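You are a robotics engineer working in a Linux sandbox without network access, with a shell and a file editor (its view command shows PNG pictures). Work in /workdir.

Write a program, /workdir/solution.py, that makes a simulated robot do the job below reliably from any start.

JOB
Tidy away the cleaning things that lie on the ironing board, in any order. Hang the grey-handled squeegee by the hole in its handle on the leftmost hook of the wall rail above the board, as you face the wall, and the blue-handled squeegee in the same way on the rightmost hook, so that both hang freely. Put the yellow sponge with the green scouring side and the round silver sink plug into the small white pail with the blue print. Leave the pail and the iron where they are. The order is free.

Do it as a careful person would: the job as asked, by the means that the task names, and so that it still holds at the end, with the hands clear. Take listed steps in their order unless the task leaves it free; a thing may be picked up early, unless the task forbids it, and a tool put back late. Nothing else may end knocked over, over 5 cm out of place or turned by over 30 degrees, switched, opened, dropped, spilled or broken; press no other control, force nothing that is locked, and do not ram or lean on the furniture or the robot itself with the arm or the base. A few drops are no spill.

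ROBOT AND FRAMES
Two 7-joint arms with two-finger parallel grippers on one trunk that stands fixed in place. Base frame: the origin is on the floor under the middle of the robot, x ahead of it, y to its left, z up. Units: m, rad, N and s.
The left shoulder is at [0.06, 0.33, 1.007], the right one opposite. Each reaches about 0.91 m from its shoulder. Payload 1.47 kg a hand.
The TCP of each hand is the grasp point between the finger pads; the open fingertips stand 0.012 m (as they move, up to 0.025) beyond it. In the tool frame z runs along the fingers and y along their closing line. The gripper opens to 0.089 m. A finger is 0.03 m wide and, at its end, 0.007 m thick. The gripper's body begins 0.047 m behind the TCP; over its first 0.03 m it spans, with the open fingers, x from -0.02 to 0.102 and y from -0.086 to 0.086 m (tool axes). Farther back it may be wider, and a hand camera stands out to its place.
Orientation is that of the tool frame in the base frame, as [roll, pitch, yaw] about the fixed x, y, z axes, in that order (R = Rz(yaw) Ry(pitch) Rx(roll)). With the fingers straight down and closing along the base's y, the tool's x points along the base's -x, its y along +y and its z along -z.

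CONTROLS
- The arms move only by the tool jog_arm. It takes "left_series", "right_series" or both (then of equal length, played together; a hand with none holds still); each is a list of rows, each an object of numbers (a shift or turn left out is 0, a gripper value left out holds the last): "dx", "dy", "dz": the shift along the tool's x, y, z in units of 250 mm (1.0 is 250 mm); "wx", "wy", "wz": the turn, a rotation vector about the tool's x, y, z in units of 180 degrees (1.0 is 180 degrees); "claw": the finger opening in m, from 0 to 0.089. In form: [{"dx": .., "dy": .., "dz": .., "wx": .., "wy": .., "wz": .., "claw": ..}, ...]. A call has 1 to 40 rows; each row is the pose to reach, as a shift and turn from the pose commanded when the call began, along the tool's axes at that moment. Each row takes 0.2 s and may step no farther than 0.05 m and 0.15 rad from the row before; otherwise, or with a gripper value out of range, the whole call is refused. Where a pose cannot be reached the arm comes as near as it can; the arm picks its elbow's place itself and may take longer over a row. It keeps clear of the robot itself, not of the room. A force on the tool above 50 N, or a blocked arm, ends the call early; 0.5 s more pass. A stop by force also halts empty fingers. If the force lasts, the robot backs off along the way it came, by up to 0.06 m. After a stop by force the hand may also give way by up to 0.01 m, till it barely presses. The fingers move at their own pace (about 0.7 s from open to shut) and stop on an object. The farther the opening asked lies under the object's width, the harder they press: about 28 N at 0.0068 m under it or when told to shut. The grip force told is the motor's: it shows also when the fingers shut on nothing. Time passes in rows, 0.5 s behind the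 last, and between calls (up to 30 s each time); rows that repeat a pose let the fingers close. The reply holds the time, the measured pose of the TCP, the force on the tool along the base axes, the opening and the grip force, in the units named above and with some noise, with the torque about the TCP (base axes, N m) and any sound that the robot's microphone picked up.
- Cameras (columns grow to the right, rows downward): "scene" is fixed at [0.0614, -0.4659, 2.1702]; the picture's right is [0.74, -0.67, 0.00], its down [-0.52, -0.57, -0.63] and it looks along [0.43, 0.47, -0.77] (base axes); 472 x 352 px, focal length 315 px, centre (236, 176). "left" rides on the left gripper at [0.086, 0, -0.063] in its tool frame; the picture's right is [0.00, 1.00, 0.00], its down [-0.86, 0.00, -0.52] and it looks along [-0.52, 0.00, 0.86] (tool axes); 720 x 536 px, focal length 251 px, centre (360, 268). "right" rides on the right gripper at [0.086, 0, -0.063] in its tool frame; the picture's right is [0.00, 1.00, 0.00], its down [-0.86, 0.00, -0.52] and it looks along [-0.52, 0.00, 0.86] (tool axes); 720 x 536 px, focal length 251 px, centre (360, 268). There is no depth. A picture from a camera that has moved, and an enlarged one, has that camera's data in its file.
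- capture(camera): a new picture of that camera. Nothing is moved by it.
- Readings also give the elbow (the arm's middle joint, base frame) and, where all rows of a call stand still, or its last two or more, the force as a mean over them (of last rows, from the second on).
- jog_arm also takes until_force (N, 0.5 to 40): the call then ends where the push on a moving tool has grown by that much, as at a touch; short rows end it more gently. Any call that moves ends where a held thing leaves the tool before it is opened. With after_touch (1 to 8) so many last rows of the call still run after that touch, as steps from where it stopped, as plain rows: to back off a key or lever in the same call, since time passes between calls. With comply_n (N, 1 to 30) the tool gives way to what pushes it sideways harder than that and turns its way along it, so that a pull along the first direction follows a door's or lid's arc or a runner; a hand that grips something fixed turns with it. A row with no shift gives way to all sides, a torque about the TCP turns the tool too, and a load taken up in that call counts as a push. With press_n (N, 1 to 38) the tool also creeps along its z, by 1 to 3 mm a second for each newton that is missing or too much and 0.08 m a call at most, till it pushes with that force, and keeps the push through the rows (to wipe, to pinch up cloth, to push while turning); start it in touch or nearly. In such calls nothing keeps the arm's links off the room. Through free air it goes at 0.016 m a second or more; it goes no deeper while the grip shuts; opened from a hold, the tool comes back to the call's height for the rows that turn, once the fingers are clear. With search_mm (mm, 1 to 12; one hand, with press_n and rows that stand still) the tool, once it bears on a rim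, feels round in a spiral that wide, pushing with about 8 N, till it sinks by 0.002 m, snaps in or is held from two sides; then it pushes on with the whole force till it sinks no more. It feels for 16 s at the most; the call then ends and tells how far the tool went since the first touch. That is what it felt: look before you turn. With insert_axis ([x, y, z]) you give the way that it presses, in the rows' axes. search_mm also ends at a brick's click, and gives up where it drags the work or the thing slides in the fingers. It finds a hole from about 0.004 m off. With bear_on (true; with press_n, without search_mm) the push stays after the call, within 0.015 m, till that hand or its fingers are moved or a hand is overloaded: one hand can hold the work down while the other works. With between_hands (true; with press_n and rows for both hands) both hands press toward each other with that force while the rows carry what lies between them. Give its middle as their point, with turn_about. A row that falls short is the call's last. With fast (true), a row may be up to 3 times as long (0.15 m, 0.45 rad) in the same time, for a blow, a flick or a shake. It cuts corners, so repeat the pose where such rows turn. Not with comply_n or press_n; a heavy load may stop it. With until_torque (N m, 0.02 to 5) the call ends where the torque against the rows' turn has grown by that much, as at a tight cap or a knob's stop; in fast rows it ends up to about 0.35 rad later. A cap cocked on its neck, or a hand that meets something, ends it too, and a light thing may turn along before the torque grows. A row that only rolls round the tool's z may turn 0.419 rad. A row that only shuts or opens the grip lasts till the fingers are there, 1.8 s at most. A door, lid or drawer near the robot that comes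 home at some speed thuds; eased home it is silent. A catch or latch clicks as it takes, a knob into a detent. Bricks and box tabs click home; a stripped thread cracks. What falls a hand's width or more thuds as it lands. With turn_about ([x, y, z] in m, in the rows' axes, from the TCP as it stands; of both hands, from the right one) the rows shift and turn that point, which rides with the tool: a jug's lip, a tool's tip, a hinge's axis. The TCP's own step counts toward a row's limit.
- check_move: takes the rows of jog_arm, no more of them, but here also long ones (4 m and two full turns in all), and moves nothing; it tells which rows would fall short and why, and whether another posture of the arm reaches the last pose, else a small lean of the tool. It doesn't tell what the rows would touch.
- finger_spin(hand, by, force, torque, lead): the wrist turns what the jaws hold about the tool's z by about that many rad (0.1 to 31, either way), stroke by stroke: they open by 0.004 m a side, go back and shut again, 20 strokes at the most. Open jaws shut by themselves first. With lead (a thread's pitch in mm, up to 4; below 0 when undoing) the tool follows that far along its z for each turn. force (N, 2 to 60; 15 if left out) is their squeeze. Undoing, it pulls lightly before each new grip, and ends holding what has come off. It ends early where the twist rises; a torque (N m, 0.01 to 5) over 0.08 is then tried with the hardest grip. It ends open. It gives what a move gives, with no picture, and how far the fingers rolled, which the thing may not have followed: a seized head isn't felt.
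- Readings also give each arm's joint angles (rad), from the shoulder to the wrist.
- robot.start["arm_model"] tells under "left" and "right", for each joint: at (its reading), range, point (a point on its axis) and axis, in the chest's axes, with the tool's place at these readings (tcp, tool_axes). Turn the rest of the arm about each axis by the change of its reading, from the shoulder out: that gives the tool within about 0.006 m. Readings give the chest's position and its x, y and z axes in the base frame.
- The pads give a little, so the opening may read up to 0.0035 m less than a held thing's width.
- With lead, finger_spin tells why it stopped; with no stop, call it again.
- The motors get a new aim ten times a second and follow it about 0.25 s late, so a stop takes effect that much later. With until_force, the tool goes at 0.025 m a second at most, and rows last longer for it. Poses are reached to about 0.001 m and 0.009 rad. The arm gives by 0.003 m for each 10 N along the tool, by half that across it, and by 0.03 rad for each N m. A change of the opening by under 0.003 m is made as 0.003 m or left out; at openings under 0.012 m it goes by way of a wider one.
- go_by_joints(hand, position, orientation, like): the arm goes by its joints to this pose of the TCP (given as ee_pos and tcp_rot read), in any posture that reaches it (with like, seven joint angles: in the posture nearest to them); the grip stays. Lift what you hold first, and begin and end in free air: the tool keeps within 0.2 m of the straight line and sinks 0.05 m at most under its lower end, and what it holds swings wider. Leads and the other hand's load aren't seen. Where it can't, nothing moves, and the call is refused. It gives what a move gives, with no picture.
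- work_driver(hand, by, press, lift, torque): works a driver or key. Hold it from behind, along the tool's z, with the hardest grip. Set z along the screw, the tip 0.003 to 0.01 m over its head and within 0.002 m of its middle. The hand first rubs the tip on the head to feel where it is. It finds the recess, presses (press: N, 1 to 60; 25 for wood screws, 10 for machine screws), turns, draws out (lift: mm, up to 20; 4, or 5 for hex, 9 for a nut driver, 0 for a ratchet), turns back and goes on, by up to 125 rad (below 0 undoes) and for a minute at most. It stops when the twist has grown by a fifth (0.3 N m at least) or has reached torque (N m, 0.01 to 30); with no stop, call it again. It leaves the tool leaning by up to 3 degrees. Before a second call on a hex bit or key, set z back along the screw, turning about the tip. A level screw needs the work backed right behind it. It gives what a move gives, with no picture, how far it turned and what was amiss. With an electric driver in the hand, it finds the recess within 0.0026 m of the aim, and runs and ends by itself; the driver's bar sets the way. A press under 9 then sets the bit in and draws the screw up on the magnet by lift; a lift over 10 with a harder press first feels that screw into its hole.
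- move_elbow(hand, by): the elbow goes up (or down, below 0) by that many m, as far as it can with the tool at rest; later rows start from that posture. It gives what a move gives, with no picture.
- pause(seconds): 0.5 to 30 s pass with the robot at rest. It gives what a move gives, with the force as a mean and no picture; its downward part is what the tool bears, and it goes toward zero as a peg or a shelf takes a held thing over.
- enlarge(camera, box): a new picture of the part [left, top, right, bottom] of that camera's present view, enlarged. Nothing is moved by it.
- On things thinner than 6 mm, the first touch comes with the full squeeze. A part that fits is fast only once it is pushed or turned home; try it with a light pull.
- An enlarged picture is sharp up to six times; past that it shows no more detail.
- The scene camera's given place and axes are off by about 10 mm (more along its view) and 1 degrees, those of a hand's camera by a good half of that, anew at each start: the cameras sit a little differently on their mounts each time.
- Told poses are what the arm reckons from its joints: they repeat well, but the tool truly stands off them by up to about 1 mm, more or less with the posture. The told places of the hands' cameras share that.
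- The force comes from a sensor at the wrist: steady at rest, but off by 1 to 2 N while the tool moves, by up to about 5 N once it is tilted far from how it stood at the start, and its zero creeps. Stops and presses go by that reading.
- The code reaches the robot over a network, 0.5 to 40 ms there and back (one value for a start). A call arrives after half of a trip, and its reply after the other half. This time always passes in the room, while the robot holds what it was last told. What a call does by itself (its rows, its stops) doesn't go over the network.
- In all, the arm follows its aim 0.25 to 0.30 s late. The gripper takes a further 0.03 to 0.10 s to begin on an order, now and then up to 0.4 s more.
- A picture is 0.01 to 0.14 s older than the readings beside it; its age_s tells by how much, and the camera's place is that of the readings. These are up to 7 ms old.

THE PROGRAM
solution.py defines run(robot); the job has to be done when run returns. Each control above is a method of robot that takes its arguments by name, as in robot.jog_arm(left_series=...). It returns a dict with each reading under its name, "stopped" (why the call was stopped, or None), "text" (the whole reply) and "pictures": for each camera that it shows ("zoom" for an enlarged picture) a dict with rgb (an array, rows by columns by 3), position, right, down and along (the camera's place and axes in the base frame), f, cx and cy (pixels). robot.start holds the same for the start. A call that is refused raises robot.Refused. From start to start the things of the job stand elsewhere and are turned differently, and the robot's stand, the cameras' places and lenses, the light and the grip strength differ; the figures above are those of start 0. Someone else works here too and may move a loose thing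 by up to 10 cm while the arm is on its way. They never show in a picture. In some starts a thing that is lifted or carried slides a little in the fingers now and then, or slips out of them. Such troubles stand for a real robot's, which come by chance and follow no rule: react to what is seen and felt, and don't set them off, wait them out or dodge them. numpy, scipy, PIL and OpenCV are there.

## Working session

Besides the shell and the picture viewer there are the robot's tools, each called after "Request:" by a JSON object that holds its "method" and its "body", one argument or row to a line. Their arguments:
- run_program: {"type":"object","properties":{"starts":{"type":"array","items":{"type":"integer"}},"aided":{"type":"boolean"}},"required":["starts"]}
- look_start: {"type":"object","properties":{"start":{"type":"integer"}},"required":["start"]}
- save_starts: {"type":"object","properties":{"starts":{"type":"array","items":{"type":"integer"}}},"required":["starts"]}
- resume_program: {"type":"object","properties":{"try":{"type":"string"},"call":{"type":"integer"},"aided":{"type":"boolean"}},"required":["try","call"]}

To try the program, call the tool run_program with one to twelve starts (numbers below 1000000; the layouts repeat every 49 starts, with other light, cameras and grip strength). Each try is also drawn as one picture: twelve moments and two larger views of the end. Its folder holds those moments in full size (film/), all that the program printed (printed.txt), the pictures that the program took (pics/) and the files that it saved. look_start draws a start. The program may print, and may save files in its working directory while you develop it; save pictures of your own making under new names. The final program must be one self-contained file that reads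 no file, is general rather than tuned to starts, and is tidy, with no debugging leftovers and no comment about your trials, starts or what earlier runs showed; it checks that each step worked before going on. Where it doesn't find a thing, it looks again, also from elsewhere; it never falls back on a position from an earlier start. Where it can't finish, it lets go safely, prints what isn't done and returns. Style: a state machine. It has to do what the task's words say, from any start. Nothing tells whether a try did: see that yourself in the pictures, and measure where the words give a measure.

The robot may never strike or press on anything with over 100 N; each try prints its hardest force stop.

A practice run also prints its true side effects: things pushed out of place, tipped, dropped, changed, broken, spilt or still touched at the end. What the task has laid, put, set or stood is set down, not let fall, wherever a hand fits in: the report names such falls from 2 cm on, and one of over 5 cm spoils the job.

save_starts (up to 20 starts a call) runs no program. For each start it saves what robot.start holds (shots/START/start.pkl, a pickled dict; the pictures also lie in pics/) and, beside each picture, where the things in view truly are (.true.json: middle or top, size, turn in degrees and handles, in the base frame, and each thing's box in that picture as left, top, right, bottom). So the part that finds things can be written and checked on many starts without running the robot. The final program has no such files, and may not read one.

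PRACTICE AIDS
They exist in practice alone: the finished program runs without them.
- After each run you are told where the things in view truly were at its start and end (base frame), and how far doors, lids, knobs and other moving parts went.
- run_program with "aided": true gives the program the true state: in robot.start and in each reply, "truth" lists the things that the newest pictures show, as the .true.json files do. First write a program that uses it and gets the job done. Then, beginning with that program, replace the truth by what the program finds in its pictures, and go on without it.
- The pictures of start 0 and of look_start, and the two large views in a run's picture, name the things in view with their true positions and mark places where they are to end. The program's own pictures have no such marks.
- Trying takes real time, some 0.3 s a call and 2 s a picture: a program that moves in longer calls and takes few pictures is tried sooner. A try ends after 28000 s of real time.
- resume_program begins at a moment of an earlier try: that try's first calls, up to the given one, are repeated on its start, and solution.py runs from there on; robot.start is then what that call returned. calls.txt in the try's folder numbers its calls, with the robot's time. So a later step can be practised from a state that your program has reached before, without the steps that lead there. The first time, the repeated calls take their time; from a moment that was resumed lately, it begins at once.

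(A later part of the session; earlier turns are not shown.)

```bash
cd /workdir && cat parts/p6_motion.py parts/p7_world.py
```

```text
# ---------------------------------------------------------------- moving the arms

Option = collections.namedtuple("Option", "cost index q")
BODY_IN_VIEW = 0.95


class Arm:
    """One arm with its hand and camera."""

    def __init__(self, rig, hand):
        self.rig, self.robot, self.hand = rig, rig.robot, hand
        self.kin = Kinematics(rig.robot.start, hand)
        self.aim = self.pose
        self.load = NO_LOAD
        self.mount = np.zeros(6)
        self.cast = 0.0
        self.calibrations = 0
        self.first_view = self.view(rig.robot.start["pictures"][hand])
        self.told_camera = inverse(self.pose) @ self.first_view.told

    def reading(self, name):
        return np.array(self.rig.readings[f"{self.hand}_{name}"], float)

    @property
    def pose(self):
        return pose(self.reading("ee_pos"), Rotation.from_euler("xyz", self.reading("tcp_rot")).as_matrix())

    @property
    def q(self):
        return self.reading("joint angles")

    @property
    def gap(self):
        return float(self.reading("finger_gap"))

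    @property
    def camera(self):
        """The camera's pose in the tool frame."""
        return self.told_camera @ twist(self.mount)

    @property
    def other(self):
        return self.rig.arms["left" if self.hand == "right" else "right"]

    def tool_balls(self):
        return np.vstack([hand_balls(self.gap), self.load])

    def body(self):
        return self.kin.body(self.q, self.tool_balls())

    def obstacle(self):
        return [Balls(self.body() + [0, 0, 0, 0.02])]

    # looking

    def view(self, picture):
        view = View(picture, self.mount, self.cast)
        view.clear[int(view.centre[1] + BODY_IN_VIEW * view.f):] = 0
        for hull in finger_hulls(self.gap):
            view.hide_hull(apply(self.pose, hull))
        return view

    def look(self):
        picture = self.rig.note(self.robot.capture(camera=self.hand))["pictures"][self.hand]
        return self.view(picture).hide(self.other.body())

    def look_closely(self, points):
        """An enlarged picture that holds these points."""
        whole = self.first_view
        local = apply(inverse(self.pose @ self.camera), points)
        pixels = whole.centre + whole.f * local[:, :2] / np.maximum(local[:, 2:], 0.01)
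        span = whole.size * np.clip((np.ptp(pixels, axis=0) / whole.size).max(), 1 / 6, 1)
        corner = np.clip((pixels.min(0) + pixels.max(0) - span) / 2, 0, whole.size - span)
        box = [int(round(v)) for v in np.r_[corner, corner + span]]
        return self.view(self.rig.note(self.robot.enlarge(camera=self.hand, box=box))["pictures"]["zoom"])

    def viewpoint(self, eye, target, camera_side):
        """The tool pose that puts the camera at the eye, looking at the target, on that side of the hand."""
        lens = self.camera
        axes = axes_from(np.subtract(target, eye), np.asarray(camera_side, float)) @ axes_from(lens[:3, 2], X).T
        return pose(eye - axes @ lens[:3, 3], axes)

    # straight moves

    def jog(self, targets, **options):
        """One row for each pose; returns why the arm stopped early, or None."""
        for first in range(0, len(targets), 40):
            batch = targets[first:first + 40]
            sixes = [untwist(inverse(self.aim) @ target) / [0.25, 0.25, 0.25, np.pi, np.pi, np.pi] for target in batch]
            rows = [dict(zip(("dx", "dy", "dz", "wx", "wy", "wz"), map(float, six))) for six in sixes]
            stopped = self.call(self.robot.jog_arm, **{f"{self.hand}_series": rows}, **options)
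            self.aim = self.pose if stopped or self.miss(batch[-1]) > 0.006 else batch[-1]
            if stopped:
                return stopped
        return None

    def call(self, control, **arguments):
        try:
            return self.rig.note(control(**arguments))["stopped"]
        except self.robot.Refused as refusal:
            raise Trouble(f"a move of the {self.hand} arm was refused: {refusal}") from None

    def miss(self, target):
        six = untwist(inverse(self.pose) @ target)
        return np.linalg.norm(six[:3]) + 0.05 * np.linalg.norm(six[3:])

    def slide(self, *targets, step=0.03, **options):
        rows = [self.aim]
        for target in targets:
            rows += between(rows[-1], target, step, min(0.12, 8 * step))
        return self.jog(rows[1:], **options)

    def move(self, *targets, step=0.03):
        """A straight move through free air."""
        stopped = self.slide(*targets, step=step)
        if not stopped and self.miss(targets[-1]) > 0.006:
            stopped = self.slide(targets[-1], step=step)
        if stopped or self.miss(targets[-1]) > 0.01:
            raise Trouble(f"the {self.hand} hand did not get there: {stopped or 'out of reach'}")

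    def settle(self, target, point=(0, 0, 0), within=0.0007):
        """Works off what is left between the target and the measured place of this point of the tool."""
        for _ in range(3):
            left = apply(target, point) - apply(self.pose, point)
            if np.linalg.norm(left) < within:
                return
            self.jog([pose(left) @ self.aim])
            self.aim = target

    def lower(self, target, force):
        """Goes gently to the target or to the first touch; returns by how much it stayed above the target."""
        self.slide(target, step=0.005, until_force=force)
        return self.pose[2, 3] - target[2, 3]

    def claw(self, gap):
        self.call(self.robot.jog_arm, **{f"{self.hand}_series": [{"claw": float(gap)}]})

    def wait(self, seconds):
        self.call(self.robot.pause, seconds=seconds)

    def force(self):
        self.wait(0.5)
        return self.reading("ft_force")

    # planning

    def postures(self, targets, seeds):
        """Postures for each of the target poses: the target's index and the joint angles."""
        index = np.repeat(np.arange(len(targets)), seeds)
        spread = np.tile(np.linspace(0, 1, seeds) ** 0.4, len(targets))[:, None]
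        anywhere = self.rig.random.uniform(*SEED_RANGE.T, (len(index), 7))
        q, reached = self.kin.solve(targets[index], self.q + spread * (anywhere - self.q), 30, 0.2)
        return index[reached], q[reached]

    def track(self, paths, q, tool_balls, obstacles):
        """Follows pose paths as straight moves do; gives the least room and the least slack on each."""
        room, slack = np.full(len(q), 1.0), np.full(len(q), 1.0)
        q = q.copy()
        for k in range(paths.shape[1]):
            live = np.flatnonzero((slack > 0) & (room > -0.03))
            if not len(live):
                break
            after, reached = self.kin.solve(paths[live, k], q[live], 10, 0.0)
            smooth = np.abs(after - q[live]).max(1) < 0.8
            slack[live] = np.minimum(slack[live], np.where(reached & smooth, self.kin.slack(after), -1))
            room[live] = np.minimum(room[live], self.kin.clearance(after, tool_balls, obstacles))
            q[live] = after
        return room, slack

    def can_follow(self, path, obstacles):
        """Whether straight moves lead from the present posture along this path."""
        dense = [self.pose]
        for target in path:
            dense += between(dense[-1], target, 0.03, 0.15)
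        room, slack = self.track(np.array([dense[1:]]), self.q[None], self.tool_balls(), obstacles)
        return room[0] > -0.008 and slack[0] > 0.08

    def options(self, paths, obstacles, tool_balls, costs, effort):
        """Ways to follow one of these pose paths (of equal length), the best first; effort counts the postures tried."""
        paths = np.asarray(paths)
        near = np.flatnonzero(self.kin.within_reach(paths).all(1))
        if not len(near):
            return []
        index, q = self.postures(paths[near, 0], int(np.clip(effort // len(near), 4, 80)))
        index = near[index]
        room, slack = self.track(paths[index], q, tool_balls, obstacles)
        cost = (0.15 * posture_distance(q, self.q) + 40 * np.maximum(0.03 - room, 0) + 3 * np.maximum(0.5 - slack, 0)
                + np.asarray(costs)[index])
        return [Option(cost[k], index[k], q[k]) for k in np.argsort(cost) if room[k] > 0 and slack[k] > 0.15]

    def route(self, goal, obstacles):
        """Postures that lead to the goal through free air, or None: two random trees grow till they meet."""
        start, balls, random = self.q, self.tool_balls(), self.rig.random
        ends = self.kin.clearance(np.array([start, goal]), balls, obstacles)

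        def advance(a, b):
            q = np.linspace(a, b, int(posture_distance(a, b) / 0.05) + 2)
            needed = np.minimum(0.03, np.minimum(ends[0] + 0.04 * posture_distance(q, start),
                                                 ends[1] + 0.04 * posture_distance(q, goal)) - 0.004)
            blocked = np.flatnonzero(self.kin.clearance(q, balls, obstacles) < needed)
            return (q[max(blocked[0] - 3, 0)], False) if len(blocked) else (b, True)

        def grow(tree, target):
            branch = tree[np.argmin(posture_distance(np.array([branch[-1] for branch in tree]), target))]
            end, arrived = advance(branch[-1], target)
            tree.append(branch + [end])
            return arrived

        def shorten(path):
            kept = [0]
            while kept[-1] < len(path) - 1:
                kept.append(next(k for k in range(len(path) - 1, kept[-1], -1)
                                 if k == kept[-1] + 1 or advance(path[kept[-1]], path[k])[1]))
            return [path[k] for k in kept]

        trees = [[start]], [[goal]]
        for attempt in range(260):
            one, two = trees[attempt % 2], trees[1 - attempt % 2]
            if attempt:
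                sample = start + random.uniform() * (goal - start) + random.normal(0, 0.3 + attempt / 200, 7)
                grow(one, np.clip(sample, self.kin.limits[:, 0] + 0.3, self.kin.limits[:, 1] - 0.2).clip(BENT))
            if grow(two, one[-1][-1]):
                path = trees[0][-1] + trees[1][-1][-2::-1]
                for _ in range(3):
                    path = shorten(path)
                    path = [q for a, b in zip(path, path[1:]) for q in np.linspace(a, b, 3, endpoint=False)] + [goal]
                    path = shorten(path[::-1])[::-1]
                return path[1:]
        return None

    def travel(self, route):
        """Goes along a route by the joints; False where the robot refuses a step or takes another posture."""
        begin = self.q
        for corner in route:
            count = int(np.ceil(posture_distance(begin, corner) / 0.6 + 1e-6))
            for q in np.linspace(begin, corner, count + 1)[1:]:
                target = self.kin.tool_pose(q)[0]
                try:
                    stopped = self.call(self.robot.go_by_joints, hand=self.hand, position=target[:3, 3].tolist(),
                                        orientation=Rotation.from_matrix(target[:3, :3]).as_euler("xyz").tolist(),
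                                        like=q.tolist())
                except Trouble as trouble:
                    print(trouble)
                    return False
                self.aim = self.pose if stopped else target
                if stopped:
                    raise Trouble(f"the {self.hand} arm was stopped on its way: {stopped}")
                if posture_distance(self.q, q) > 0.4:
                    return False
            begin = corner
        return True

    def go(self, options, obstacles):
        """Goes to the first posture of the best option that has a free route; returns that option's index."""
        tried = []
        for option in options:
            if len(tried) < 6 and all(posture_distance(option.q, q) > 0.3 for q in tried):
                tried.append(option.q)
                route = self.route(option.q, obstacles + self.other.obstacle())
                if route is not None and self.travel(route):
                    return option.index
        raise Trouble(f"the {self.hand} arm finds no free way")

    def go_along(self, ways, obstacles, on_the_way, effort):
        """Goes to the beginning of the best of these ways (cost, pose path) and returns its index."""
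        costs, paths = zip(*ways)
        return self.go(self.options(paths, obstacles + self.other.obstacle(), hand_balls(self.gap), costs, effort), on_the_way)


class Rig:
    """The robot and its newest readings."""

    def __init__(self, robot):
        self.robot = robot
        self.readings = dict(robot.start)
        self.random = np.random.default_rng(0)
        self.arms = {hand: Arm(self, hand) for hand in HANDS}

    def note(self, reply):
        self.readings.update(reply)
        return reply


# ---------------------------------------------------------------- the room and the things in it

BOARD_AREA = [-0.22, -1.12], [0.22, 0.02]
FACING_WALL = pose(axes=np.c_[Z, Y, -X])
MOUNT_SPREAD = np.array([0.01, 0.01, 0.01, 0.02, 0.02, 0.02, 0.03])
BLUE_TINT, NO_TINT, SPONGE_TINT = (-9, -0.2), (-0.2, 0.13), (0.13, 9)


def locate_board(views):
    angles = np.radians(np.arange(-70, 71, 2))
    (score, frame), = BOARD.seek(views, pose(BOARD_HEIGHT_GUESS * Z), [0, -0.4], [1.1, 0.9], 0.012, angles, 1)
    return BOARD.fit(views, frame, [0.015, 0.015, 0.01, 0, 0, 0.02], 0.004) if score > 0.25 else None


def locate_rail(views, board):
    """Tries upright planes behind the board, one after the other."""
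    lay = inverse(FACING_WALL) @ pose(RAIL_LENGTH / 2 * Y)
    found = [RAIL.seek(views, board @ pose(away * X) @ FACING_WALL, [0.35, -1.0], [1.0, -0.2], 0.004, [0], 1, lay)[0]
             for away in np.arange(0.1, 0.52, 0.012)]
    frames = [RAIL.fit(views, frame, [0.006, 0.004, 0.003, 0, 0, 0.012], 0.0015)
              for _, frame in sorted(found, key=lambda one: -one[0])[:6]]
    frames += [frame @ pose(side * HOOK_SPACING * Y) for frame in frames for side in (1, -1)]
    qualities = [RAIL.quality(views, frame, 0.0015) for frame in frames]
    note("rail", np.round(qualities, 2))
    return frames[np.argmax(qualities)] if max(qualities) > 0.13 else None


def calibrate(views, patch):
    """The camera's true mount and the board's true height: with them all views agree on the cover's specks."""
    def misses(guess):
        for view in views:
            view.remount(guess[:6])
        apart = [views[a].on_plane(here, guess[6]) - views[b].on_plane(there, guess[6]) for a, b, here, there in matches]
        return np.r_[np.vstack(apart)[:, :2].ravel() / 0.001, (guess - first) / MOUNT_SPREAD]

    first = guess = np.r_[np.zeros(6), patch[2, 3]]
    for search in (25, 5):
        patch = pose((guess[6] - patch[2, 3]) * Z) @ patch
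        matches = fabric_matches([view.remount(guess[:6]) for view in views], patch, search)
        if sum(len(here) for _, _, here, _ in matches) < 40:
            return None
        guess = least_squares(misses, guess, loss="cauchy", f_scale=0.5, x_scale=0.01).x
    note("calibration", sum(len(m[2]) for m in matches), len(matches), np.round(guess * 1000, 1), np.median(np.abs(misses(guess))).round(2))
    return guess if np.median(np.abs(misses(guess))) < 0.5 else None


class Thing:
    """A loose thing: the shapes that it may lie in, the range of its tint, and the hook that it belongs on, if any."""

    def __init__(self, name, shapes, tints, least_quality, hook=None):
        self.name, self.shapes, self.tints, self.least_quality, self.hook = name, shapes, tints, least_quality, hook
        self.shape, self.frame = shapes[0], None
        self.lying, self.done = True, False
        self.tries = 0

    def balls(self):
        return moved_balls(self.frame, self.shape.balls)

    def coloured(self, views, points):
        """The share of these points that have the thing's tint."""
        tints = np.array([view.tint(points) for view in views])
        return ((tints > self.tints[0]) & (tints < self.tints[1])).sum() / max((~np.isnan(tints)).sum(), 3)

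    def rate(self, views, shape, frame, others):
        """The fitted pose and its quality, which is zero where the colour is wrong or another thing is in the way."""
        frame = shape.outline.fit(views, frame, [0.004, 0.004, 0, 0, 0, 0.04 * (len(shape.angles) > 1)], 0.0012, 9)
        balls = moved_balls(frame, shape.balls)
        possible = (self.coloured(views, apply(frame, shape.marks)) > 0.7
                    and all((other.distance(balls[:, :3]) - balls[:, 3]).min() > -0.018 for other in others))
        return possible * shape.outline.quality(views, frame, 0.0012), shape, frame

    def search(self, views, plane, area, others):
        return [self.rate(views, shape, frame, others) for shape in self.shapes
                for _, frame in shape.outline.seek(views, plane, *area, 0.004, shape.angles, 8, shape.lay)]

    def find(self, views, board, others):
        """Looks where the thing was and, if that place is in view and empty, all over the board."""
        rated, share = [], 1
        if self.frame is not None:
            share = self.shape.outline.share_seen(views, self.frame)
            quality, shape, frame = self.rate(views, self.shape, self.frame, others)
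            rated.append((quality / max(share, 0.45), shape, frame))
        if share > 0.4 and not (rated and rated[0][0] > 1.3 * self.least_quality):
            rated += self.search(views, board, BOARD_AREA, others)
        quality, shape, frame = max(rated, key=lambda one: one[0])
        TR.found(self, quality, frame, len(rated))
        if quality > self.least_quality:
            self.shape, self.frame = shape, frame
        return quality > self.least_quality


class World:
    def __init__(self, board):
        self.board, self.rail = board, None
        self.pail = Thing("pail", [PAIL_SHAPE], (-9, 9), 0.18)
        self.plug = Thing("sink plug", [PLUG_SHAPE], NO_TINT, 0.145)
        self.sponge = Thing("sponge", SPONGE_SHAPES, SPONGE_TINT, 0.24)
        self.things = [self.plug, self.sponge, Thing("grey squeegee", [SQUEEGEE_SHAPE], NO_TINT, 0.17, hook=0),
                       Thing("blue squeegee", [SQUEEGEE_SHAPE], BLUE_TINT, 0.17, hook=HOOK_COUNT - 1)]

    def update(self, views):
        """Finds the things in these pictures, the large ones first; returns those that were seen."""
        seen = [self.pail] if self.pail.find(views, self.board, []) else []
        for view in views if seen else []:
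            view.hide_hull(apply(self.pail.frame, np.vstack([PAIL.points, PAIL_SHAPE.marks * [1, 1, 0]])))
        for thing in self.things[::-1]:
            if thing.lying and thing.find(views, self.board, [Balls(other.balls()) for other in seen]):
                seen.append(thing)
        return seen

    def in_pail(self, thing, view):
        """Whether a picture from above the pail shows this thing in it."""
        if thing is self.sponge:
            share = thing.coloured([view], plane_grid(self.pail.frame @ pose(0.04 * Z), [-0.05] * 2, [0.05] * 2, 0.005))
            note("sponge share", share)
            return share > 0.2
        height = PAIL_FLOOR + self.sponge.done * SPONGE_SIZE[2]
        rated = thing.search([view], self.pail.frame @ pose(height * Z), ([-0.042] * 2, [0.042] * 2), [])
        note("plug in pail", np.round([r[0] for r in rated], 2))
        return max(quality for quality, _, _ in rated) > thing.least_quality

    def hook(self, thing):
        return self.rail @ pose(-thing.hook * HOOK_SPACING * Y)

    def room(self):
        """What stands fast or hangs. The arms also keep out of the space beyond the rail's ends, for shelves and walls."""
        iron = Box(self.board, [-0.16, -0.01, -1], [0.18, 0.2, 0.15])
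        behind = Box(np.eye(4), [-2, -2, 0], [-0.35, 2, 3])
        if self.rail is None:
            return [iron, behind] + [Box(self.board, low, high) for low, high in (
                ([0.2, -3, -1], [2, 3, 2]), ([0.11, -3, 0.62], [2, 3, 2]), ([-0.12, -0.18, 0.3], [2, 3, 2]),
                ([-3, -3, -1], [3, -1.25, 2]))]
        hanging = [Box(self.hook(thing), [-0.035, -0.135, -0.18], [1, 0.135, 0])
                   for thing in self.things if thing.done and thing.hook is not None]
        return [iron, behind] + hanging + [Box(self.rail, low, high) for low, high in (
            ([WALL_BEHIND_HOOK, -3, -2], [2, 3, 2]), ([-0.018, -RAIL_LENGTH - 0.06, -0.005], [1, 0.06, 0.08]),
            ([-0.25, 0.33, -0.24], [2, 3, 2]), ([-0.12, 0.36, -0.38], [2, 3, 2]),
            ([-3, -3, -2], [3, -RAIL_LENGTH - 0.55, 2]))]

    def top(self):
        return Box(self.board, [-3, -3, -1], [3, 3, 0])

    def aloft(self):
        """The obstacles for moves that stay above everything on the board, wherever that may lie."""
        return self.room() + [self.top(), Box(self.board, [-0.19, -0.92, -1], [0.19, 0, PAIL_HEIGHT + 0.005])]

    def loose(self, but):
        """The things on the board as obstacles; the pail's handle stands out from it."""
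        return [Column(thing.frame[:3, 3], PAIL_RADIUS + 0.01, thing.frame[2, 3] + PAIL_HEIGHT) if thing is self.pail
                else Balls(thing.balls())
                for thing in [self.pail] + self.things if thing.lying and thing.frame is not None and thing is not but]

    def down_to(self, thing):
        """The obstacles for a move down to this thing."""
        return self.room() + [Touchable(self.top())] + self.loose(thing)

    def is_free(self, place, thing):
        balls = moved_balls(place, thing.shape.balls)
        return all((other.distance(balls[:, :3]) - balls[:, 3]).min() > -0.005 for other in self.room() + self.loose(thing))

    def free_places(self, thing):
        """Poses in which the thing lies wholly on the board and well clear of the others."""
        spots = itertools.product(np.arange(-0.16, 0.17, 0.04), np.arange(-0.95, 0, 0.05), np.radians(np.arange(0, 360, 15)))
        places = np.array([level([x, y, 0], angle) for x, y, angle in spots]) @ thing.shape.lay
        points = thing.shape.balls[:, :3] @ places[:, :3, :3].transpose(0, 2, 1) + places[:, None, :3, 3]
        inside = np.minimum(np.interp(-points[..., 1], BOARD_ALONG, BOARD_HALF_WIDTH) - np.abs(points[..., 0]), -points[..., 1])
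        room = np.min([other.distance(apply(self.board, points)) - thing.shape.balls[:, 3]
                       for other in self.room() + self.loose(thing)], 0)
        return self.board @ places[(inside.min(1) > 0.015) & (room.min(1) > 0.02)]
```

```bash
cd /workdir && cat parts/p8_plans.py; cat dev/trace.py dev/ed.py
```

```text
# ---------------------------------------------------------------- planning

Plan = collections.namedtuple("Plan", "cost thing arm grip options place")
HOVER = 0.15
RELEASE = 0.009

# The way of a hole on to its hook, in the hook's frame: x and z of the hole (mm) and the squeegee's tilt (degrees).
# Over the hook's tip the hole has to be nearly upright, so the first tilts count from a small entry tilt.
ENTRY_ROWS = [(-45, 32, 7), (-18.7, 32, 5), (-18.5, 26, 4), (-17.7, 22, 2), (-16.9, 17.5, 1), (-15.8, 14, 0), (-15, 10.9, 0)]
SWING_ROWS = [(-14.6, 9.8, 24), (-13.8, 8.2, 32), (-12.9, 6.3, 40), (-11.8, 3.8, 50), (-10, 2, 60), (-8.5, 1.2, 66),
              (-6.5, 0.3, 74), (-4.5, -0.5, 82)]
SIGHT_SIDES = (0.07, 0, -0.07)
BACK_OFF = 0.08

# A style of hanging: the entry tilt, the spin about the hole that eases the reach, and the tilt when letting go.
Style = collections.namedtuple("Style", "entry spin last cost")
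STYLES = [Style(entry, spin, last, (entry - 8) / 25 + abs(spin) / 70 + (82 - last) / 40)
          for entry in (8, 14, 20) for spin in (0, 18, -18, 36, -36) for last in (82, 66)]


def at_hook(hook, place, tilt, spin):
    fade = np.clip((65 - tilt) / 40, 0, 1)
    return hook @ pose(place) @ turn(-np.radians(tilt) * Y) @ turn(np.radians(spin * fade) * Z)


def sighting_poses(hook, style):
    """Poses of the squeegee from which the hand's camera sees the hook."""
    return [at_hook(hook, [-0.065, side, -0.02], 30, style.spin) for side in SIGHT_SIDES]


def threading_poses(hook, style):
    last = next(row for row in SWING_ROWS if row[2] == style.last)
    rows = [(x, z, style.entry + tilt) for x, z, tilt in ENTRY_ROWS] + [min(row, last) for row in SWING_ROWS]
    return [at_hook(hook, np.array([x, 0, z]) / 1000, tilt, style.spin) for x, z, tilt in rows]


def hanging_path(hook, style, grip_pose):
    """The tool's whole path at the hook: sighting, threading and backing off."""
    poses = threading_poses(hook, style)
    return np.array(sighting_poses(hook, style) + poses + [pose(-BACK_OFF * hook[:3, 0]) @ poses[-1]]) @ grip_pose


def descent(target):
    return [pose(height * Z) @ target for height in np.linspace(HOVER, 0, 5)]


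def pail_poses(world, thing, grip):
    """Tool poses that bring the thing deep into the pail with the hand clear of its wall, and their costs."""
    load = moved_balls(inverse(grip.pose), thing.shape.balls)
    balls = np.vstack([load, hand_balls(grip.width + RELEASE)])
    support = PAIL_FLOOR + world.plug.done * PLUG_HEIGHT + world.sponge.done * SPONGE_SIZE[2]
    falls, shifts = np.arange(0.05, -0.001, -0.002), np.arange(-0.03, 0.031, 0.003)
    found = []
    for lean in range(-12, 43, 6):
        x, y, z, radius = moved_balls(leaning(lean), balls).T
        lowest = support - (z - radius)[:len(load)].min()
        below_rim = PAIL_HEIGHT - (z + lowest + np.r_[np.arange(0.12, 0.05, -0.01), falls][:, None, None])
        wall = PAIL_RADIUS - 0.002 - PAIL_TAPER * np.maximum(below_rim, 0)
        room = (np.hypot(np.maximum(wall - np.hypot(x + shifts[:, None], y), 0), np.minimum(below_rim, 0)) - radius).min(-1)
        room = np.minimum.accumulate(room)[-len(falls):]
        tilt = np.arccos(np.clip((leaning(lean) @ inverse(grip.pose))[2, 2], -1, 1))
        cost = np.where(room > 0.003, 50 * falls[:, None] + 80 * np.maximum(0.01 - room, 0) + tilt, np.inf)
        i, j = np.unravel_index(cost.argmin(), cost.shape)
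        found.append((cost[i, j], pose([shifts[j], 0, lowest + falls[i]]) @ leaning(lean)))
    found = [one for one in sorted(found, key=lambda one: one[0])[:3] if np.isfinite(one[0])]
    return [(cost, world.pail.frame @ turn(angle * Z) @ tool)
            for cost, tool in found for angle in np.radians(np.arange(0, 360, 30))]


def goal_ways(world, thing, grip):
    """Paths on which a hand with this grip brings the thing where it belongs, and their costs."""
    if thing.hook is None:
        return [(cost, descent(tool)) for cost, tool in pail_poses(world, thing, grip)]
    return [(style.cost, hanging_path(world.hook(thing), style, grip.pose)) for style in STYLES]


def goal_obstacles(world, thing):
    return world.down_to(world.pail) if thing.hook is None else world.aloft()


def best_of_each(options, keys):
    """The least cost for each key that has an option."""
    return {keys[option.index]: option.cost for option in options[::-1]}


def useful_grips(world, arm, thing):
    """The grips with which this arm gets the thing to its goal; their costs include that way's."""
    grips = thing.shape.grips if thing.hook is None else HANGING_GRIPS
    ways = [(k, cost, path) for k, grip in enumerate(grips) for cost, path in goal_ways(world, thing, grip)]
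    if not ways:
        return []
    keys, costs, paths = zip(*ways)
    options = arm.options(paths, goal_obstacles(world, thing), hand_balls(grips[0].width), costs, 2000)
    return [grips[k]._replace(cost=grips[k].cost + cost) for k, cost in best_of_each(options, keys).items()]


def pick_options(world, arm, thing, frames, grips):
    """Options to go down to the thing in one of these poses; an option's index counts the grips within the poses."""
    if not len(frames) or not grips:
        return []
    paths = [descent(frame @ grip.pose) for frame in frames for grip in grips]
    costs = [grip.cost for _ in frames for grip in grips]
    return arm.options(paths, world.down_to(thing), hand_balls(grips[0].opening), costs, 1500)


def plan_direct(world, thing, useful):
    """A plan to take the thing from where it lies to its goal, or None."""
    plans = []
    for arm, grips in useful.items():
        options = pick_options(world, arm, thing, [thing.frame], grips)
        if options:
            best = options[0]
            plans.append(Plan(best.cost, thing, arm, grips[best.index], [o for o in options if o.index == best.index], None))
    return min(plans, key=lambda plan: plan.cost, default=None)


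def plan_shift(world, thing, useful, random):
    """A plan to lay the thing elsewhere on the board, so that it can be taken to its goal from there, or None."""
    places = world.free_places(thing)
    places = places[random.permutation(len(places))[:400]]
    worth = np.full(len(places), np.inf)
    for arm, grips in useful.items():
        for option in pick_options(world, arm, thing, places, grips):
            worth[option.index // len(grips)] = min(worth[option.index // len(grips)], option.cost)
    order = [k for k in np.argsort(worth)[:40] if np.isfinite(worth[k])]
    plans = []
    for arm in useful:
        options = pick_options(world, arm, thing, [thing.frame], thing.shape.grips)
        picks = best_of_each(options, range(len(thing.shape.grips)))
        keys = list(picks)
        grips = [thing.shape.grips[k]._replace(cost=picks[k]) for k in keys]
        for put in pick_options(world, arm, thing, places[order], grips):
            place, k = order[put.index // len(keys)], keys[put.index % len(keys)]
            plans.append(Plan(put.cost + 2 * worth[place], thing, arm, thing.shape.grips[k],
                              [o for o in options if o.index == k], places[place]))
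    return min(plans, key=lambda plan: plan.cost, default=None)


# ---- development only
import pickle
np.set_printoptions(precision=4,suppress=True,linewidth=200)
class TR:
    tag='start'; n=0; rig=None
    def save(name,x): pickle.dump(x,open(name+'.pkl','wb'))
    def state(job,st):
        TR.tag=st.__name__; TR.job=job
        p=job.plan
        extra=(p.thing.name,p.arm.hand,'lean %.0f'%np.degrees(np.arctan2(p.grip.pose[2,0],abs(p.grip.pose[2,2]))),'cost %.1f'%p.cost,'shift' if p.place is not None else '') if TR.tag=='approach' else ()
        LOG('>',TR.tag,'t=%.0f'%job.rig.readings['clock'],'call',TR.calls,*extra)
    def found(th,q,frame,n):
        LOG('    found',th.name,'q%.2f'%q,frame[:2,3].round(4),'%.0f'%np.degrees(bearing(frame)),'searched' if n>1 else '')
    calls=0
def LOG(*a):
    with open('log.txt','a') as f: _print(*a,file=f)
_print=print
def print(*a):
    _print(*a); LOG('!!',*a)
_note=Rig.note
def _noted(self,reply):
    TR.calls+=1
    if reply.get('stopped'): LOG('   stopped:',reply['stopped'])
    if 'heard' in reply.get('text','') or 'sound' in reply.get('text',''): LOG('   text:',[l for l in reply['text'].split('\n') if 'heard' in l or 'sound' in l])
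    return _note(self,reply)
Rig.note=_noted
def note(*a): LOG('  #',*a)
_view=Arm.view
def _traced(self,picture):
    v=_view(self,picture); TR.n+=1
    TR.save(f'v{TR.n:03d}_{TR.tag}_{self.hand}',dict(rgb=cv2.imencode('.png',v.rgb)[1],told=v.told,f=v.f,centre=v.centre,mount=self.mount,cast=self.cast,tool=self.pose,gap=self.gap,
        other=self.other.body() if hasattr(self.rig,'arms') else NO_LOAD,truth=self.rig.readings.get('truth'),held=getattr(getattr(TR,'job',None),'held',None)))
    LOG('    view',TR.n)
    return v
Arm.view=_traced

_call=Arm.call
def _called(self,control,**a):
    if 'like' not in a: return _call(self,control,**a)
    q0=self.q; t0=self.rig.readings['clock']; like=np.array(a['like']); rec=dict(hand=self.hand,q0=q0,like=like,other=self.other.q,gap=self.gap)
    try: r=_call(self,control,**a); rec.update(q=self.q,dt=self.rig.readings['clock']-t0,stopped=r)
    except Trouble as t:
        rec.update(refused=str(t)); LOG('   JOINT refused',q0,like); raise
    finally:
        with open('joints.pkl','ab') as f: pickle.dump(rec,f)
    if posture_distance(self.q,like)>0.35 and not r: LOG('   JOINT off %.2f'%posture_distance(self.q,like),'dt %.1f'%rec['dt'],q0,like,self.q)
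    return r
Arm.call=_called
class Ed:
    def __init__(s,name):
        import glob; s.p=glob.glob(f'/workdir/parts/{name}*')[0] if not name.startswith('/') else name; s.s=open(s.p).read()
    def rep(s,a,b):
        assert s.s.count(a)==1,(s.s.count(a),a); s.s=s.s.replace(a,b); open(s.p,'w').write(s.s); return s
    def cut(s,a,b,new):
        assert s.s.count(a)==1,(s.s.count(a),a); i=s.s.index(a); j=len(s.s) if b is None else s.s.index(b,i+1); s.s=s.s[:i]+new+s.s[j:]; open(s.p,'w').write(s.s); return s
```

```bash
cd /workdir && cat parts/p9_job.py
```

```text
# ---------------------------------------------------------------- the state machine

MOST_TRIES, MOST_RETRIES, MOST_TROUBLES = 7, 3, 30
TOUCH = 6.0

# Views for calibrating a camera: its side, and how far its eye is along and over the board and its aim along it.
CALIBRATION_VIEWS = [(1, 0.25, 0.215, 0.07), (1, -0.09, 0.25, -0.07), (-1, -0.07, 0.26, -0.07), (-1, -0.11, 0.215, 0.07)]
SURVEY_SPOTS = {"left": (-0.18, -0.4), "right": (-0.74, -0.52)}


class Job:
    """Each state is a method that returns the next state. A state that raises Trouble leads to `recover`."""

    def __init__(self, robot):
        self.rig = Rig(robot)
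        self.arm = self.rig.arms["right"]
        self.parked = {self.arm.other}
        self.calibrated = set()
        self.world = self.plan = None
        self.entered = collections.Counter()
        self.troubles = self.retries = 0
        self.way_back = []
        self.held = self.hook = self.style = self.goal = None

    def run(self):
        state = self.find_board
        while state is not None:
            self.entered[state] += 1
            TR.state(self, state)
            try:
                state = state()
            except Trouble as trouble:
                print(f"{state.__name__}: {trouble}")
                self.troubles += 1
                ending = {self.give_up: self.clear_away, self.clear_away: self.report}
                hopeless = self.troubles >= MOST_TROUBLES or self.retries > 3 * MOST_RETRIES
                state = ending.get(state, self.give_up if hopeless else self.recover)

    # getting to know the room

    def find_board(self):
        if self.entered[self.find_board] == 1:
            views = [arm.first_view for arm in self.rig.arms.values()]
        else:
            for arm in self.rig.arms.values():
                arm.move(arm.aim @ turn(0.4 * (-1) ** self.entered[self.find_board] * Z) @ pose(-0.02 * Z))
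            views = [arm.look() for arm in self.rig.arms.values()]
        board = locate_board(views)
        if board is None:
            raise Trouble("the ironing board is not seen")
        self.world = World(board)
        return self.set_up

    def set_up(self):
        """Goes on with what is still unknown; the left arm stays still till the wall is known."""
        left, right = (self.rig.arms[hand] for hand in HANDS)
        if self.world is None:
            return self.find_board if self.entered[self.find_board] < 4 else self.report
        if right not in self.calibrated:
            self.use(right)
            return self.calibrate
        if self.world.rail is None and self.entered[self.find_rail] < 4:
            return self.find_rail
        if left not in self.calibrated:
            self.use(left)
            return self.calibrate
        return self.survey

    def calibrate(self):
        arm, world = self.arm, self.world
        arm.calibrations += 1
        if arm.calibrations == 3:
            self.calibrated.add(arm)
        along = apply(inverse(world.board), arm.kin.shoulder)[1]
        along += np.sign(-0.5 - along) * 0.1 * arm.calibrations
        patch = world.board @ pose(np.clip(along, -0.72, -0.22) * Y)
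        views = [self.look_from(apply(patch, [0, eye, up]), apply(patch, aim * Y), side * patch[:3, 1] + 1.5 * Z, 50)
                 for side, eye, up, aim in CALIBRATION_VIEWS]
        arm.cast += np.nanmedian([view.tint(plane_grid(patch, [-0.15, -0.2], [0.15, 0.2], 0.01)) for view in views])
        found = calibrate(views, patch)
        if found is None:
            raise Trouble(f"the {arm.hand} camera's views do not agree")
        arm.mount, world.board[2, 3] = found[:6], found[6]
        self.calibrated.add(arm)
        return self.set_up

    def find_rail(self):
        board, again = self.world.board, self.entered[self.find_rail] - 1
        x, y, _ = apply(inverse(board), self.arm.kin.shoulder)
        eyes = [[min(x + 0.25, -0.17), y + side + 0.04 * again, 0.56 + 0.05 * again * (-1) ** again] for side in (0.08, 0.35)]
        views = [self.look_from(apply(board, eye), apply(board, [0.3, -0.58, 0.62]), Z) for eye in eyes]
        self.world.rail = locate_rail(views, board)
        if self.world.rail is None:
            raise Trouble("the hook rail is not seen")
        return self.set_up

    def survey(self):
        """Looks over the whole board, each time from slightly other places."""
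        world, views = self.world, []
        aside = 0.05 * np.sin(2.4 * (self.entered[self.survey] - 1))
        for arm in (self.arm, self.arm.other):
            self.use(arm)
            for along in SURVEY_SPOTS[arm.hand]:
                views.append(self.look_from(apply(world.board, [-0.03, along + aside, 0.34]),
                                            apply(world.board, [-0.05, along + aside, 0]), -world.board[:3, 0]))
        seen = world.update(views)
        for thing in [world.pail] + self.left_to_do():
            if thing not in seen:
                thing.frame = None
        return self.check_pail if world.pail in seen and (world.plug not in seen or world.sponge not in seen) else self.choose

    # choosing and taking a thing

    def choose(self):
        world = self.world
        ready = [thing for thing in self.left_to_do() if thing.frame is not None
                 and (world.pail.frame if thing.hook is None else world.rail) is not None]
        waiting = [world.sponge] if world.plug in ready and world.sponge in ready else []
        for things in ([thing for thing in ready if thing not in waiting], waiting):
            useful = {}
            for thing in things:
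                useful[thing] = {arm: useful_grips(world, arm, thing) for arm in self.rig.arms.values()}
                self.plan = plan_direct(world, thing, useful[thing])
                if self.plan:
                    return self.approach
            for thing in things:
                self.plan = plan_shift(world, thing, useful[thing], self.rig.random)
                if self.plan:
                    return self.approach
        if not self.left_to_do():
            return self.clear_away
        for thing in self.left_to_do():
            thing.tries += 2
        raise Trouble("not seen or out of reach: " + ", ".join(thing.name for thing in self.world.things if not thing.done))

    def approach(self):
        plan = self.plan
        plan.thing.tries += 1
        self.retries = 0
        self.use(plan.arm)
        self.arm.claw(plan.grip.opening)
        self.arm.go(plan.options, self.world.aloft())
        return self.align

    def align(self):
        """Goes down in two stages, and looks before each one whether the things still lie where they did."""
        arm, world, thing = self.arm, self.world, self.plan.thing
        for height in (0.06, 0):
            before = thing.frame
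            if thing not in world.update([arm.look()]):
                raise Trouble(f"the {thing.name} is not where it was")
            thing.frame = nearest_alike(thing, before)
            moved = np.linalg.norm(thing.balls() - moved_balls(before, thing.shape.balls), axis=1).max()
            target = thing.frame @ self.plan.grip.pose
            above = pose((arm.aim[2, 3] - target[2, 3]) * Z) @ target
            if moved > 0.02 or not arm.can_follow([above, target], world.down_to(thing)):
                print(f"things have moved near the {thing.name}")
                self.go_back()
                return self.choose
            arm.move(above)
            self.way_back.append(above)
            if arm.lower(pose(height * Z) @ target, TOUCH) > 0.004:
                raise Trouble(f"the hand met something over the {thing.name}")
        return self.grasp

    def grasp(self):
        arm, thing, grip = self.arm, self.plan.thing, self.plan.grip
        arm.claw(grip.squeeze)
        note("gap", arm.gap, arm.reading("finger_force"))
        if not self.grip_is_right():
            raise Trouble(f"the fingers did not close on the {thing.name}")
        self.take_load(inverse(arm.pose) @ thing.frame)
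        thing.lying = False
        arm.move(pose(0.02 * Z) @ arm.aim, step=0.007)
        arm.move(pose((HOVER - 0.02) * Z) @ arm.aim)
        self.way_back = []
        self.check_hold()
        return self.carry

    def carry(self):
        if self.plan.place is not None or self.retries > MOST_RETRIES:
            return self.go_to_place
        return self.go_to_pail if self.plan.thing.hook is None else self.sight_hook

    def go_to_place(self):
        """Brings the thing over a free place on the board, the planned one if it can be had."""
        arm, world, thing = self.arm, self.world, self.plan.thing
        planned = thing.frame if self.plan.place is None else self.plan.place
        free = world.free_places(thing)
        places = [planned, *free[self.rig.random.permutation(len(free))[:200]]]
        usable = [place for place in places if world.is_free(place, thing)]
        ways = [(5 * (place is not planned or self.retries % 2), descent(place @ inverse(self.held))) for place in usable]
        self.goal = usable[arm.go_along(ways, world.down_to(thing), world.aloft(), 3000)]
        world.update([arm.look().hide(moved_balls(arm.pose, arm.load))])
        if not world.is_free(self.goal, thing):
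            raise Trouble(f"the place for the {thing.name} is no longer free")
        return self.set_down

    def set_down(self):
        arm, thing = self.arm, self.plan.thing
        self.check_hold()
        self.way_back = [arm.aim]
        target = self.goal @ inverse(self.held)
        arm.move(pose((arm.aim[2, 3] - target[2, 3]) * Z) @ target)
        if arm.lower(target, 4.0) > 0.012:
            raise Trouble(f"the {thing.name} met something over the board")
        self.release(self.plan.grip.opening)
        thing.frame = self.goal
        self.go_back()
        if thing not in self.world.update([arm.look()]):
            raise Trouble(f"the {thing.name} is not seen where it was laid")
        return self.choose

    # the pail

    def go_to_pail(self):
        arm, world = self.arm, self.world
        poses = pail_poses(world, self.plan.thing, self.plan.grip)
        ways = [(cost, descent(tool)) for cost, tool in poses]
        target = poses[arm.go_along(ways, world.down_to(world.pail), world.aloft(), 1000)][1]
        self.goal = inverse(world.pail.frame) @ target
        return self.put_in_pail

    def put_in_pail(self):
        arm, world, pail = self.arm, self.world, self.world.pail
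        before = pail.frame
        if not pail.find([arm.look().hide(moved_balls(arm.pose, arm.load))], world.board, []):
            raise Trouble("the pail is not seen")
        if np.linalg.norm(pail.frame[:3, 3] - before[:3, 3]) > 0.015:
            print("the pail has moved")
            return self.go_to_pail
        self.check_hold()
        target = pose(pail.frame[:3, 3] - before[:3, 3]) @ before @ self.goal
        arm.move(pose(HOVER * Z) @ target)
        self.way_back = [arm.aim]
        left = arm.lower(target, 3.5)
        note("left", left, arm.reading("ft_force"))
        if left > 0.02:
            raise Trouble(f"the {self.plan.thing.name} met something on its way into the pail")
        self.release(self.plan.grip.width + RELEASE)
        self.plan.thing.frame = None
        self.go_back()
        return self.check_pail

    def check_pail(self):
        """Looks into the pail for those of its things that do not lie on the board."""
        world = self.world
        missing = [thing for thing in (world.plug, world.sponge) if thing.frame is None and not thing.done]
        if missing:
            self.use(min(self.rig.arms.values(), key=lambda arm: np.linalg.norm(world.pail.frame[:3, 3] - arm.kin.shoulder)
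                         - 0.15 * (arm is self.arm)))
            self.arm.claw(OPEN)
            view = self.look_from(apply(world.pail.frame, 0.28 * Z), world.pail.frame[:3, 3], -world.board[:3, 0])
            world.pail.find([view], world.board, [])
            for thing in missing:
                thing.done = world.in_pail(thing, view)
                thing.lying = not thing.done
        if self.plan and self.plan.thing in missing and not self.plan.thing.done:
            raise Trouble(f"the {self.plan.thing.name} is not seen in the pail")
        return self.choose

    # the hooks

    def sight_hook(self):
        """Measures the hook with the same camera that sees the hole, from three sides."""
        arm, world = self.arm, self.world
        self.measure_hole()
        hook, grip_pose = world.hook(self.plan.thing), inverse(self.held)
        ways = [(style.cost, hanging_path(hook, style, grip_pose)) for style in STYLES]
        self.style = STYLES[arm.go_along(ways, world.aloft(), world.aloft(), 2500)]
        note(self.style, arm.q)
        views = []
        for squeegee in sighting_poses(hook, self.style):
            arm.move(squeegee @ grip_pose)
            views.append(arm.look_closely(apply(hook, HOOK_SURROUNDINGS)))
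        self.hook = locate_hook(views, hook)
        if self.hook is None:
            raise Trouble("the hook is not seen clearly")
        return self.thread

    def thread(self):
        """Brings the hole down over the hook's tip and swings the squeegee down, giving way to what it feels."""
        arm = self.arm
        before, above, *inward = threading_poses(self.hook, self.style)
        self.measure_hole()
        self.way_back = [arm.aim]
        arm.move(before @ inverse(self.held))
        self.measure_hole()
        aside = THREADING_SEARCH[self.retries] * self.hook[:3, 0]
        self.way_back.append(arm.aim)
        arm.move(pose(aside) @ above @ inverse(self.held), step=0.01)
        arm.settle(arm.aim, self.held[:3, 3])
        unloaded = arm.force()
        for k, squeegee in enumerate(inward):
            self.way_back.append(arm.aim)
            arm.move(pose(aside) @ squeegee @ inverse(self.held), step=0.004 if k < len(ENTRY_ROWS) - 2 else 0.008)
            push = arm.force() - unloaded
            across = push - squeegee[:3, 2] * (push @ squeegee[:3, 2])
            note("thread", k, (push @ squeegee[:3, :3]).round(1), (aside @ self.hook[:3, :3] * 1000).round(1), arm.q.round(2))
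            if np.linalg.norm(across) > 2:
                aside += 0.00015 * across
            if np.linalg.norm(push) > 15 or (k in THREADING_CHECKS and self.measure_hole() > 0.0035):
                raise Trouble("the hole does not go on to the hook")
        return self.test_hook

    def test_hook(self):
        """A light pull down the handle: the hook has to hold against it."""
        arm = self.arm
        unloaded, along = arm.force(), (arm.pose @ self.held)[:3, 0]
        self.way_back.append(arm.aim)
        for _ in range(8):
            pull = (arm.force() - unloaded) @ along
            note("pull", round(pull, 1))
            if pull > 2.5:
                return self.let_go
            arm.move(pose(-0.001 * along) @ arm.aim)
        raise Trouble("the hook does not hold the squeegee")

    def let_go(self):
        self.release(self.plan.grip.opening)
        self.way_back = []
        self.arm.move(pose(-BACK_OFF * self.hook[:3, 0]) @ self.arm.aim, step=0.012)
        return self.check_hook

    def check_hook(self):
        arm, thing = self.arm, self.plan.thing
        hanging = at_hook(self.hook, [-0.003, 0, -0.003], 89, 0)
        arm.wait(2)
        for side in (None, 0.08, -0.08):
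            view = arm.look() if side is None else self.look_from(apply(self.hook, [-0.28, side, -0.1]), apply(self.hook, -0.08 * Z), Z)
            if hangs(view, hanging):
                thing.done, thing.lying = True, False
                return self.choose
        raise Trouble(f"the {thing.name} does not hang on its hook")

    # trouble and the end

    def recover(self):
        """Backs out of the step; goes on with a thing that is still held, else starts afresh from looking."""
        arm = self.arm
        if self.held is not None and not self.still_held():
            print(f"the {self.plan.thing.name} has slipped from the hand")
            self.release(self.plan.grip.opening)
            if self.hook is not None and np.linalg.norm(arm.pose[:3, 3] - self.hook[:3, 3]) < 0.13:
                return self.let_go
        if self.held is None and self.way_back:
            arm.claw(self.plan.grip.opening)
        self.go_back()
        if self.held is None:
            self.plan, self.retries = None, 0
            return self.set_up
        self.retries += 1
        return self.carry

    def give_up(self):
        """Sets what is still held down on whatever is under it."""
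        arm = self.arm
        self.go_back()
        if self.held is not None:
            self.way_back = [arm.aim]
            arm.lower(pose((self.world.board[2, 3] + 0.01 - arm.aim[2, 3]) * Z) @ arm.aim, 4.0)
            self.release(self.plan.grip.opening)
            self.go_back()
        return self.report if self.world is None else self.clear_away

    def clear_away(self):
        for arm in (self.arm, self.arm.other):
            self.park(arm)
        return self.report

    def report(self):
        undone = ["everything"] if self.world is None else [thing.name for thing in self.world.things if not thing.done]
        print("not done: " + ", ".join(undone) if undone else "all is tidied away")

    # what the states share

    def left_to_do(self):
        return [thing for thing in self.world.things if not thing.done and thing.tries < MOST_TRIES]

    def use(self, arm):
        self.park(arm.other)
        self.parked.discard(arm)
        self.arm = arm

    def park(self, arm):
        """Takes the hand out to its own side, fingers down."""
        if arm not in self.parked:
            out = np.sign(arm.kin.shoulder[1])
            ways = [(abs(angle - 70) / 60, [level(arm.kin.shoulder + 0.25 * heading(out * np.radians(angle)) + 0.24 * Z,
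                                                  out * np.radians(angle) + np.pi) @ DOWN]) for angle in range(10, 111, 20)]
            arm.go_along(ways, self.world.aloft(), self.world.aloft(), 150)
            self.parked.add(arm)

    def look_from(self, eye, target, camera_side, most_roll=180):
        """A picture of the target from as near to the eye as the arm can get."""
        arm = self.arm
        inward = unit(arm.kin.shoulder + 0.25 * Z - eye)
        ways = []
        for pull, roll in itertools.product(np.arange(0, 0.3, 0.04), (0, 25, -25, 50, -50, 90, -90, 180)):
            if abs(roll) <= most_roll:
                there = eye + pull * inward
                side = apply(turn(np.radians(roll) * unit(target - there)), camera_side)
                ways.append((10 * pull + min(abs(roll), 60) / 90, [arm.viewpoint(there, target, side)]))
        arm.go_along(ways, self.world.aloft(), self.world.aloft(), 600)
        return arm.look()

    def go_back(self):
        way, self.way_back = self.way_back[::-1], []
        if way:
            self.arm.move(*way, step=0.015)

    def take_load(self, held):
        self.held = held
        self.arm.load = moved_balls(held, self.plan.thing.shape.balls)

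    def release(self, opening):
        self.arm.claw(opening)
        self.held, self.arm.load = None, NO_LOAD
        self.plan.thing.lying = True

    def grip_is_right(self):
        grip = self.plan.grip
        return max(grip.squeeze - 0.003, 0.45 * grip.width) < self.arm.gap < grip.width + 0.007

    def still_held(self):
        thing = self.plan.thing
        self.arm.wait(1)
        if thing is not self.world.sponge:
            return self.grip_is_right()
        return thing.coloured([self.arm.look()], apply(self.arm.pose, BETWEEN_THE_PADS)) > 0.5

    def check_hold(self):
        if not self.still_held():
            raise Trouble(f"the {self.plan.thing.name} is not in the hand")

    def measure_hole(self):
        """Finds anew where the squeegee's hole is in the hand and tells how far it has moved."""
        arm = self.arm
        self.check_hold()
        before = arm.pose @ self.held
        now = locate_handle(arm.look_closely(apply(before, HANDLE_SURROUNDINGS)), before)
        if now is None:
            raise Trouble(f"the hole of the {self.plan.thing.name} is not seen")
        self.take_load(inverse(arm.pose) @ now)
        return np.linalg.norm(now[:3, 3] - before[:3, 3])


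HOOK_SURROUNDINGS = np.array([[-0.025, 0.02, -0.015], [-0.025, -0.02, -0.015], [0.015, 0.02, 0.055], [0.015, -0.02, 0.055]])
HANDLE_SURROUNDINGS = np.array([[0.03, 0.03, 0.015], [0.03, -0.03, 0.015], [-0.06, 0.03, 0], [-0.06, -0.03, 0]])
BETWEEN_THE_PADS = plane_grid(pose(0.012 * Z), [-0.01, -0.012], [0.011, 0.013], 0.004)
THREADING_SEARCH = (0, 0, 0.002, -0.002)
THREADING_CHECKS = (2, 4, 8)


def nearest_alike(thing, before):
    """Of the poses in which the thing looks the same, the one nearest to its earlier pose."""
    if thing.hook is None and thing.frame[:3, 0] @ before[:3, 0] < 0:
        return thing.frame @ turn(np.pi * Z)
    return thing.frame


def locate_hook(views, guess):
    shifts = np.array(list(itertools.product(np.arange(-0.012, 0.0121, 0.002), repeat=3)))
    frames = guess @ twist(np.c_[shifts, 0 * shifts])
    frame = HOOK.fit(views, frames[HOOK.score(views, frames, 0.001).argmax()], [0.0012, 0.001, 0.0015, 0, 0, 0], 0.0004)
    quality = HOOK.quality(views, frame, 0.0004)
    note("hook", frame[:3, 3].round(4), (untwist(inverse(guess) @ frame)[:3] * 1000).round(1), round(quality, 2))
    return frame if quality > 0.1 else None


def locate_handle(view, guess):
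    frame = HANDLE.fit([view], guess, [0.003, 0.0015, 0.003, 0.01, 0.02, 0.01], 0.0003)
    quality = HANDLE.quality([view], frame, 0.0003)
    note("handle", (untwist(inverse(guess) @ frame) * 1000).round(1), round(quality, 2))
    return frame if quality > 0.1 else None


def hangs(view, hanging):
    frame = SQUEEGEE.fit([view], hanging, [0.002, 0.002, 0.002, 0.1, 0.05, 0.04], 0.001)
    quality = SQUEEGEE.quality([view], frame, 0.001)
    note("hangs", (untwist(inverse(hanging) @ frame) * 1000).round(1), round(quality, 2))
    return quality > 0.12


def run(robot):
    Job(robot).run()
```

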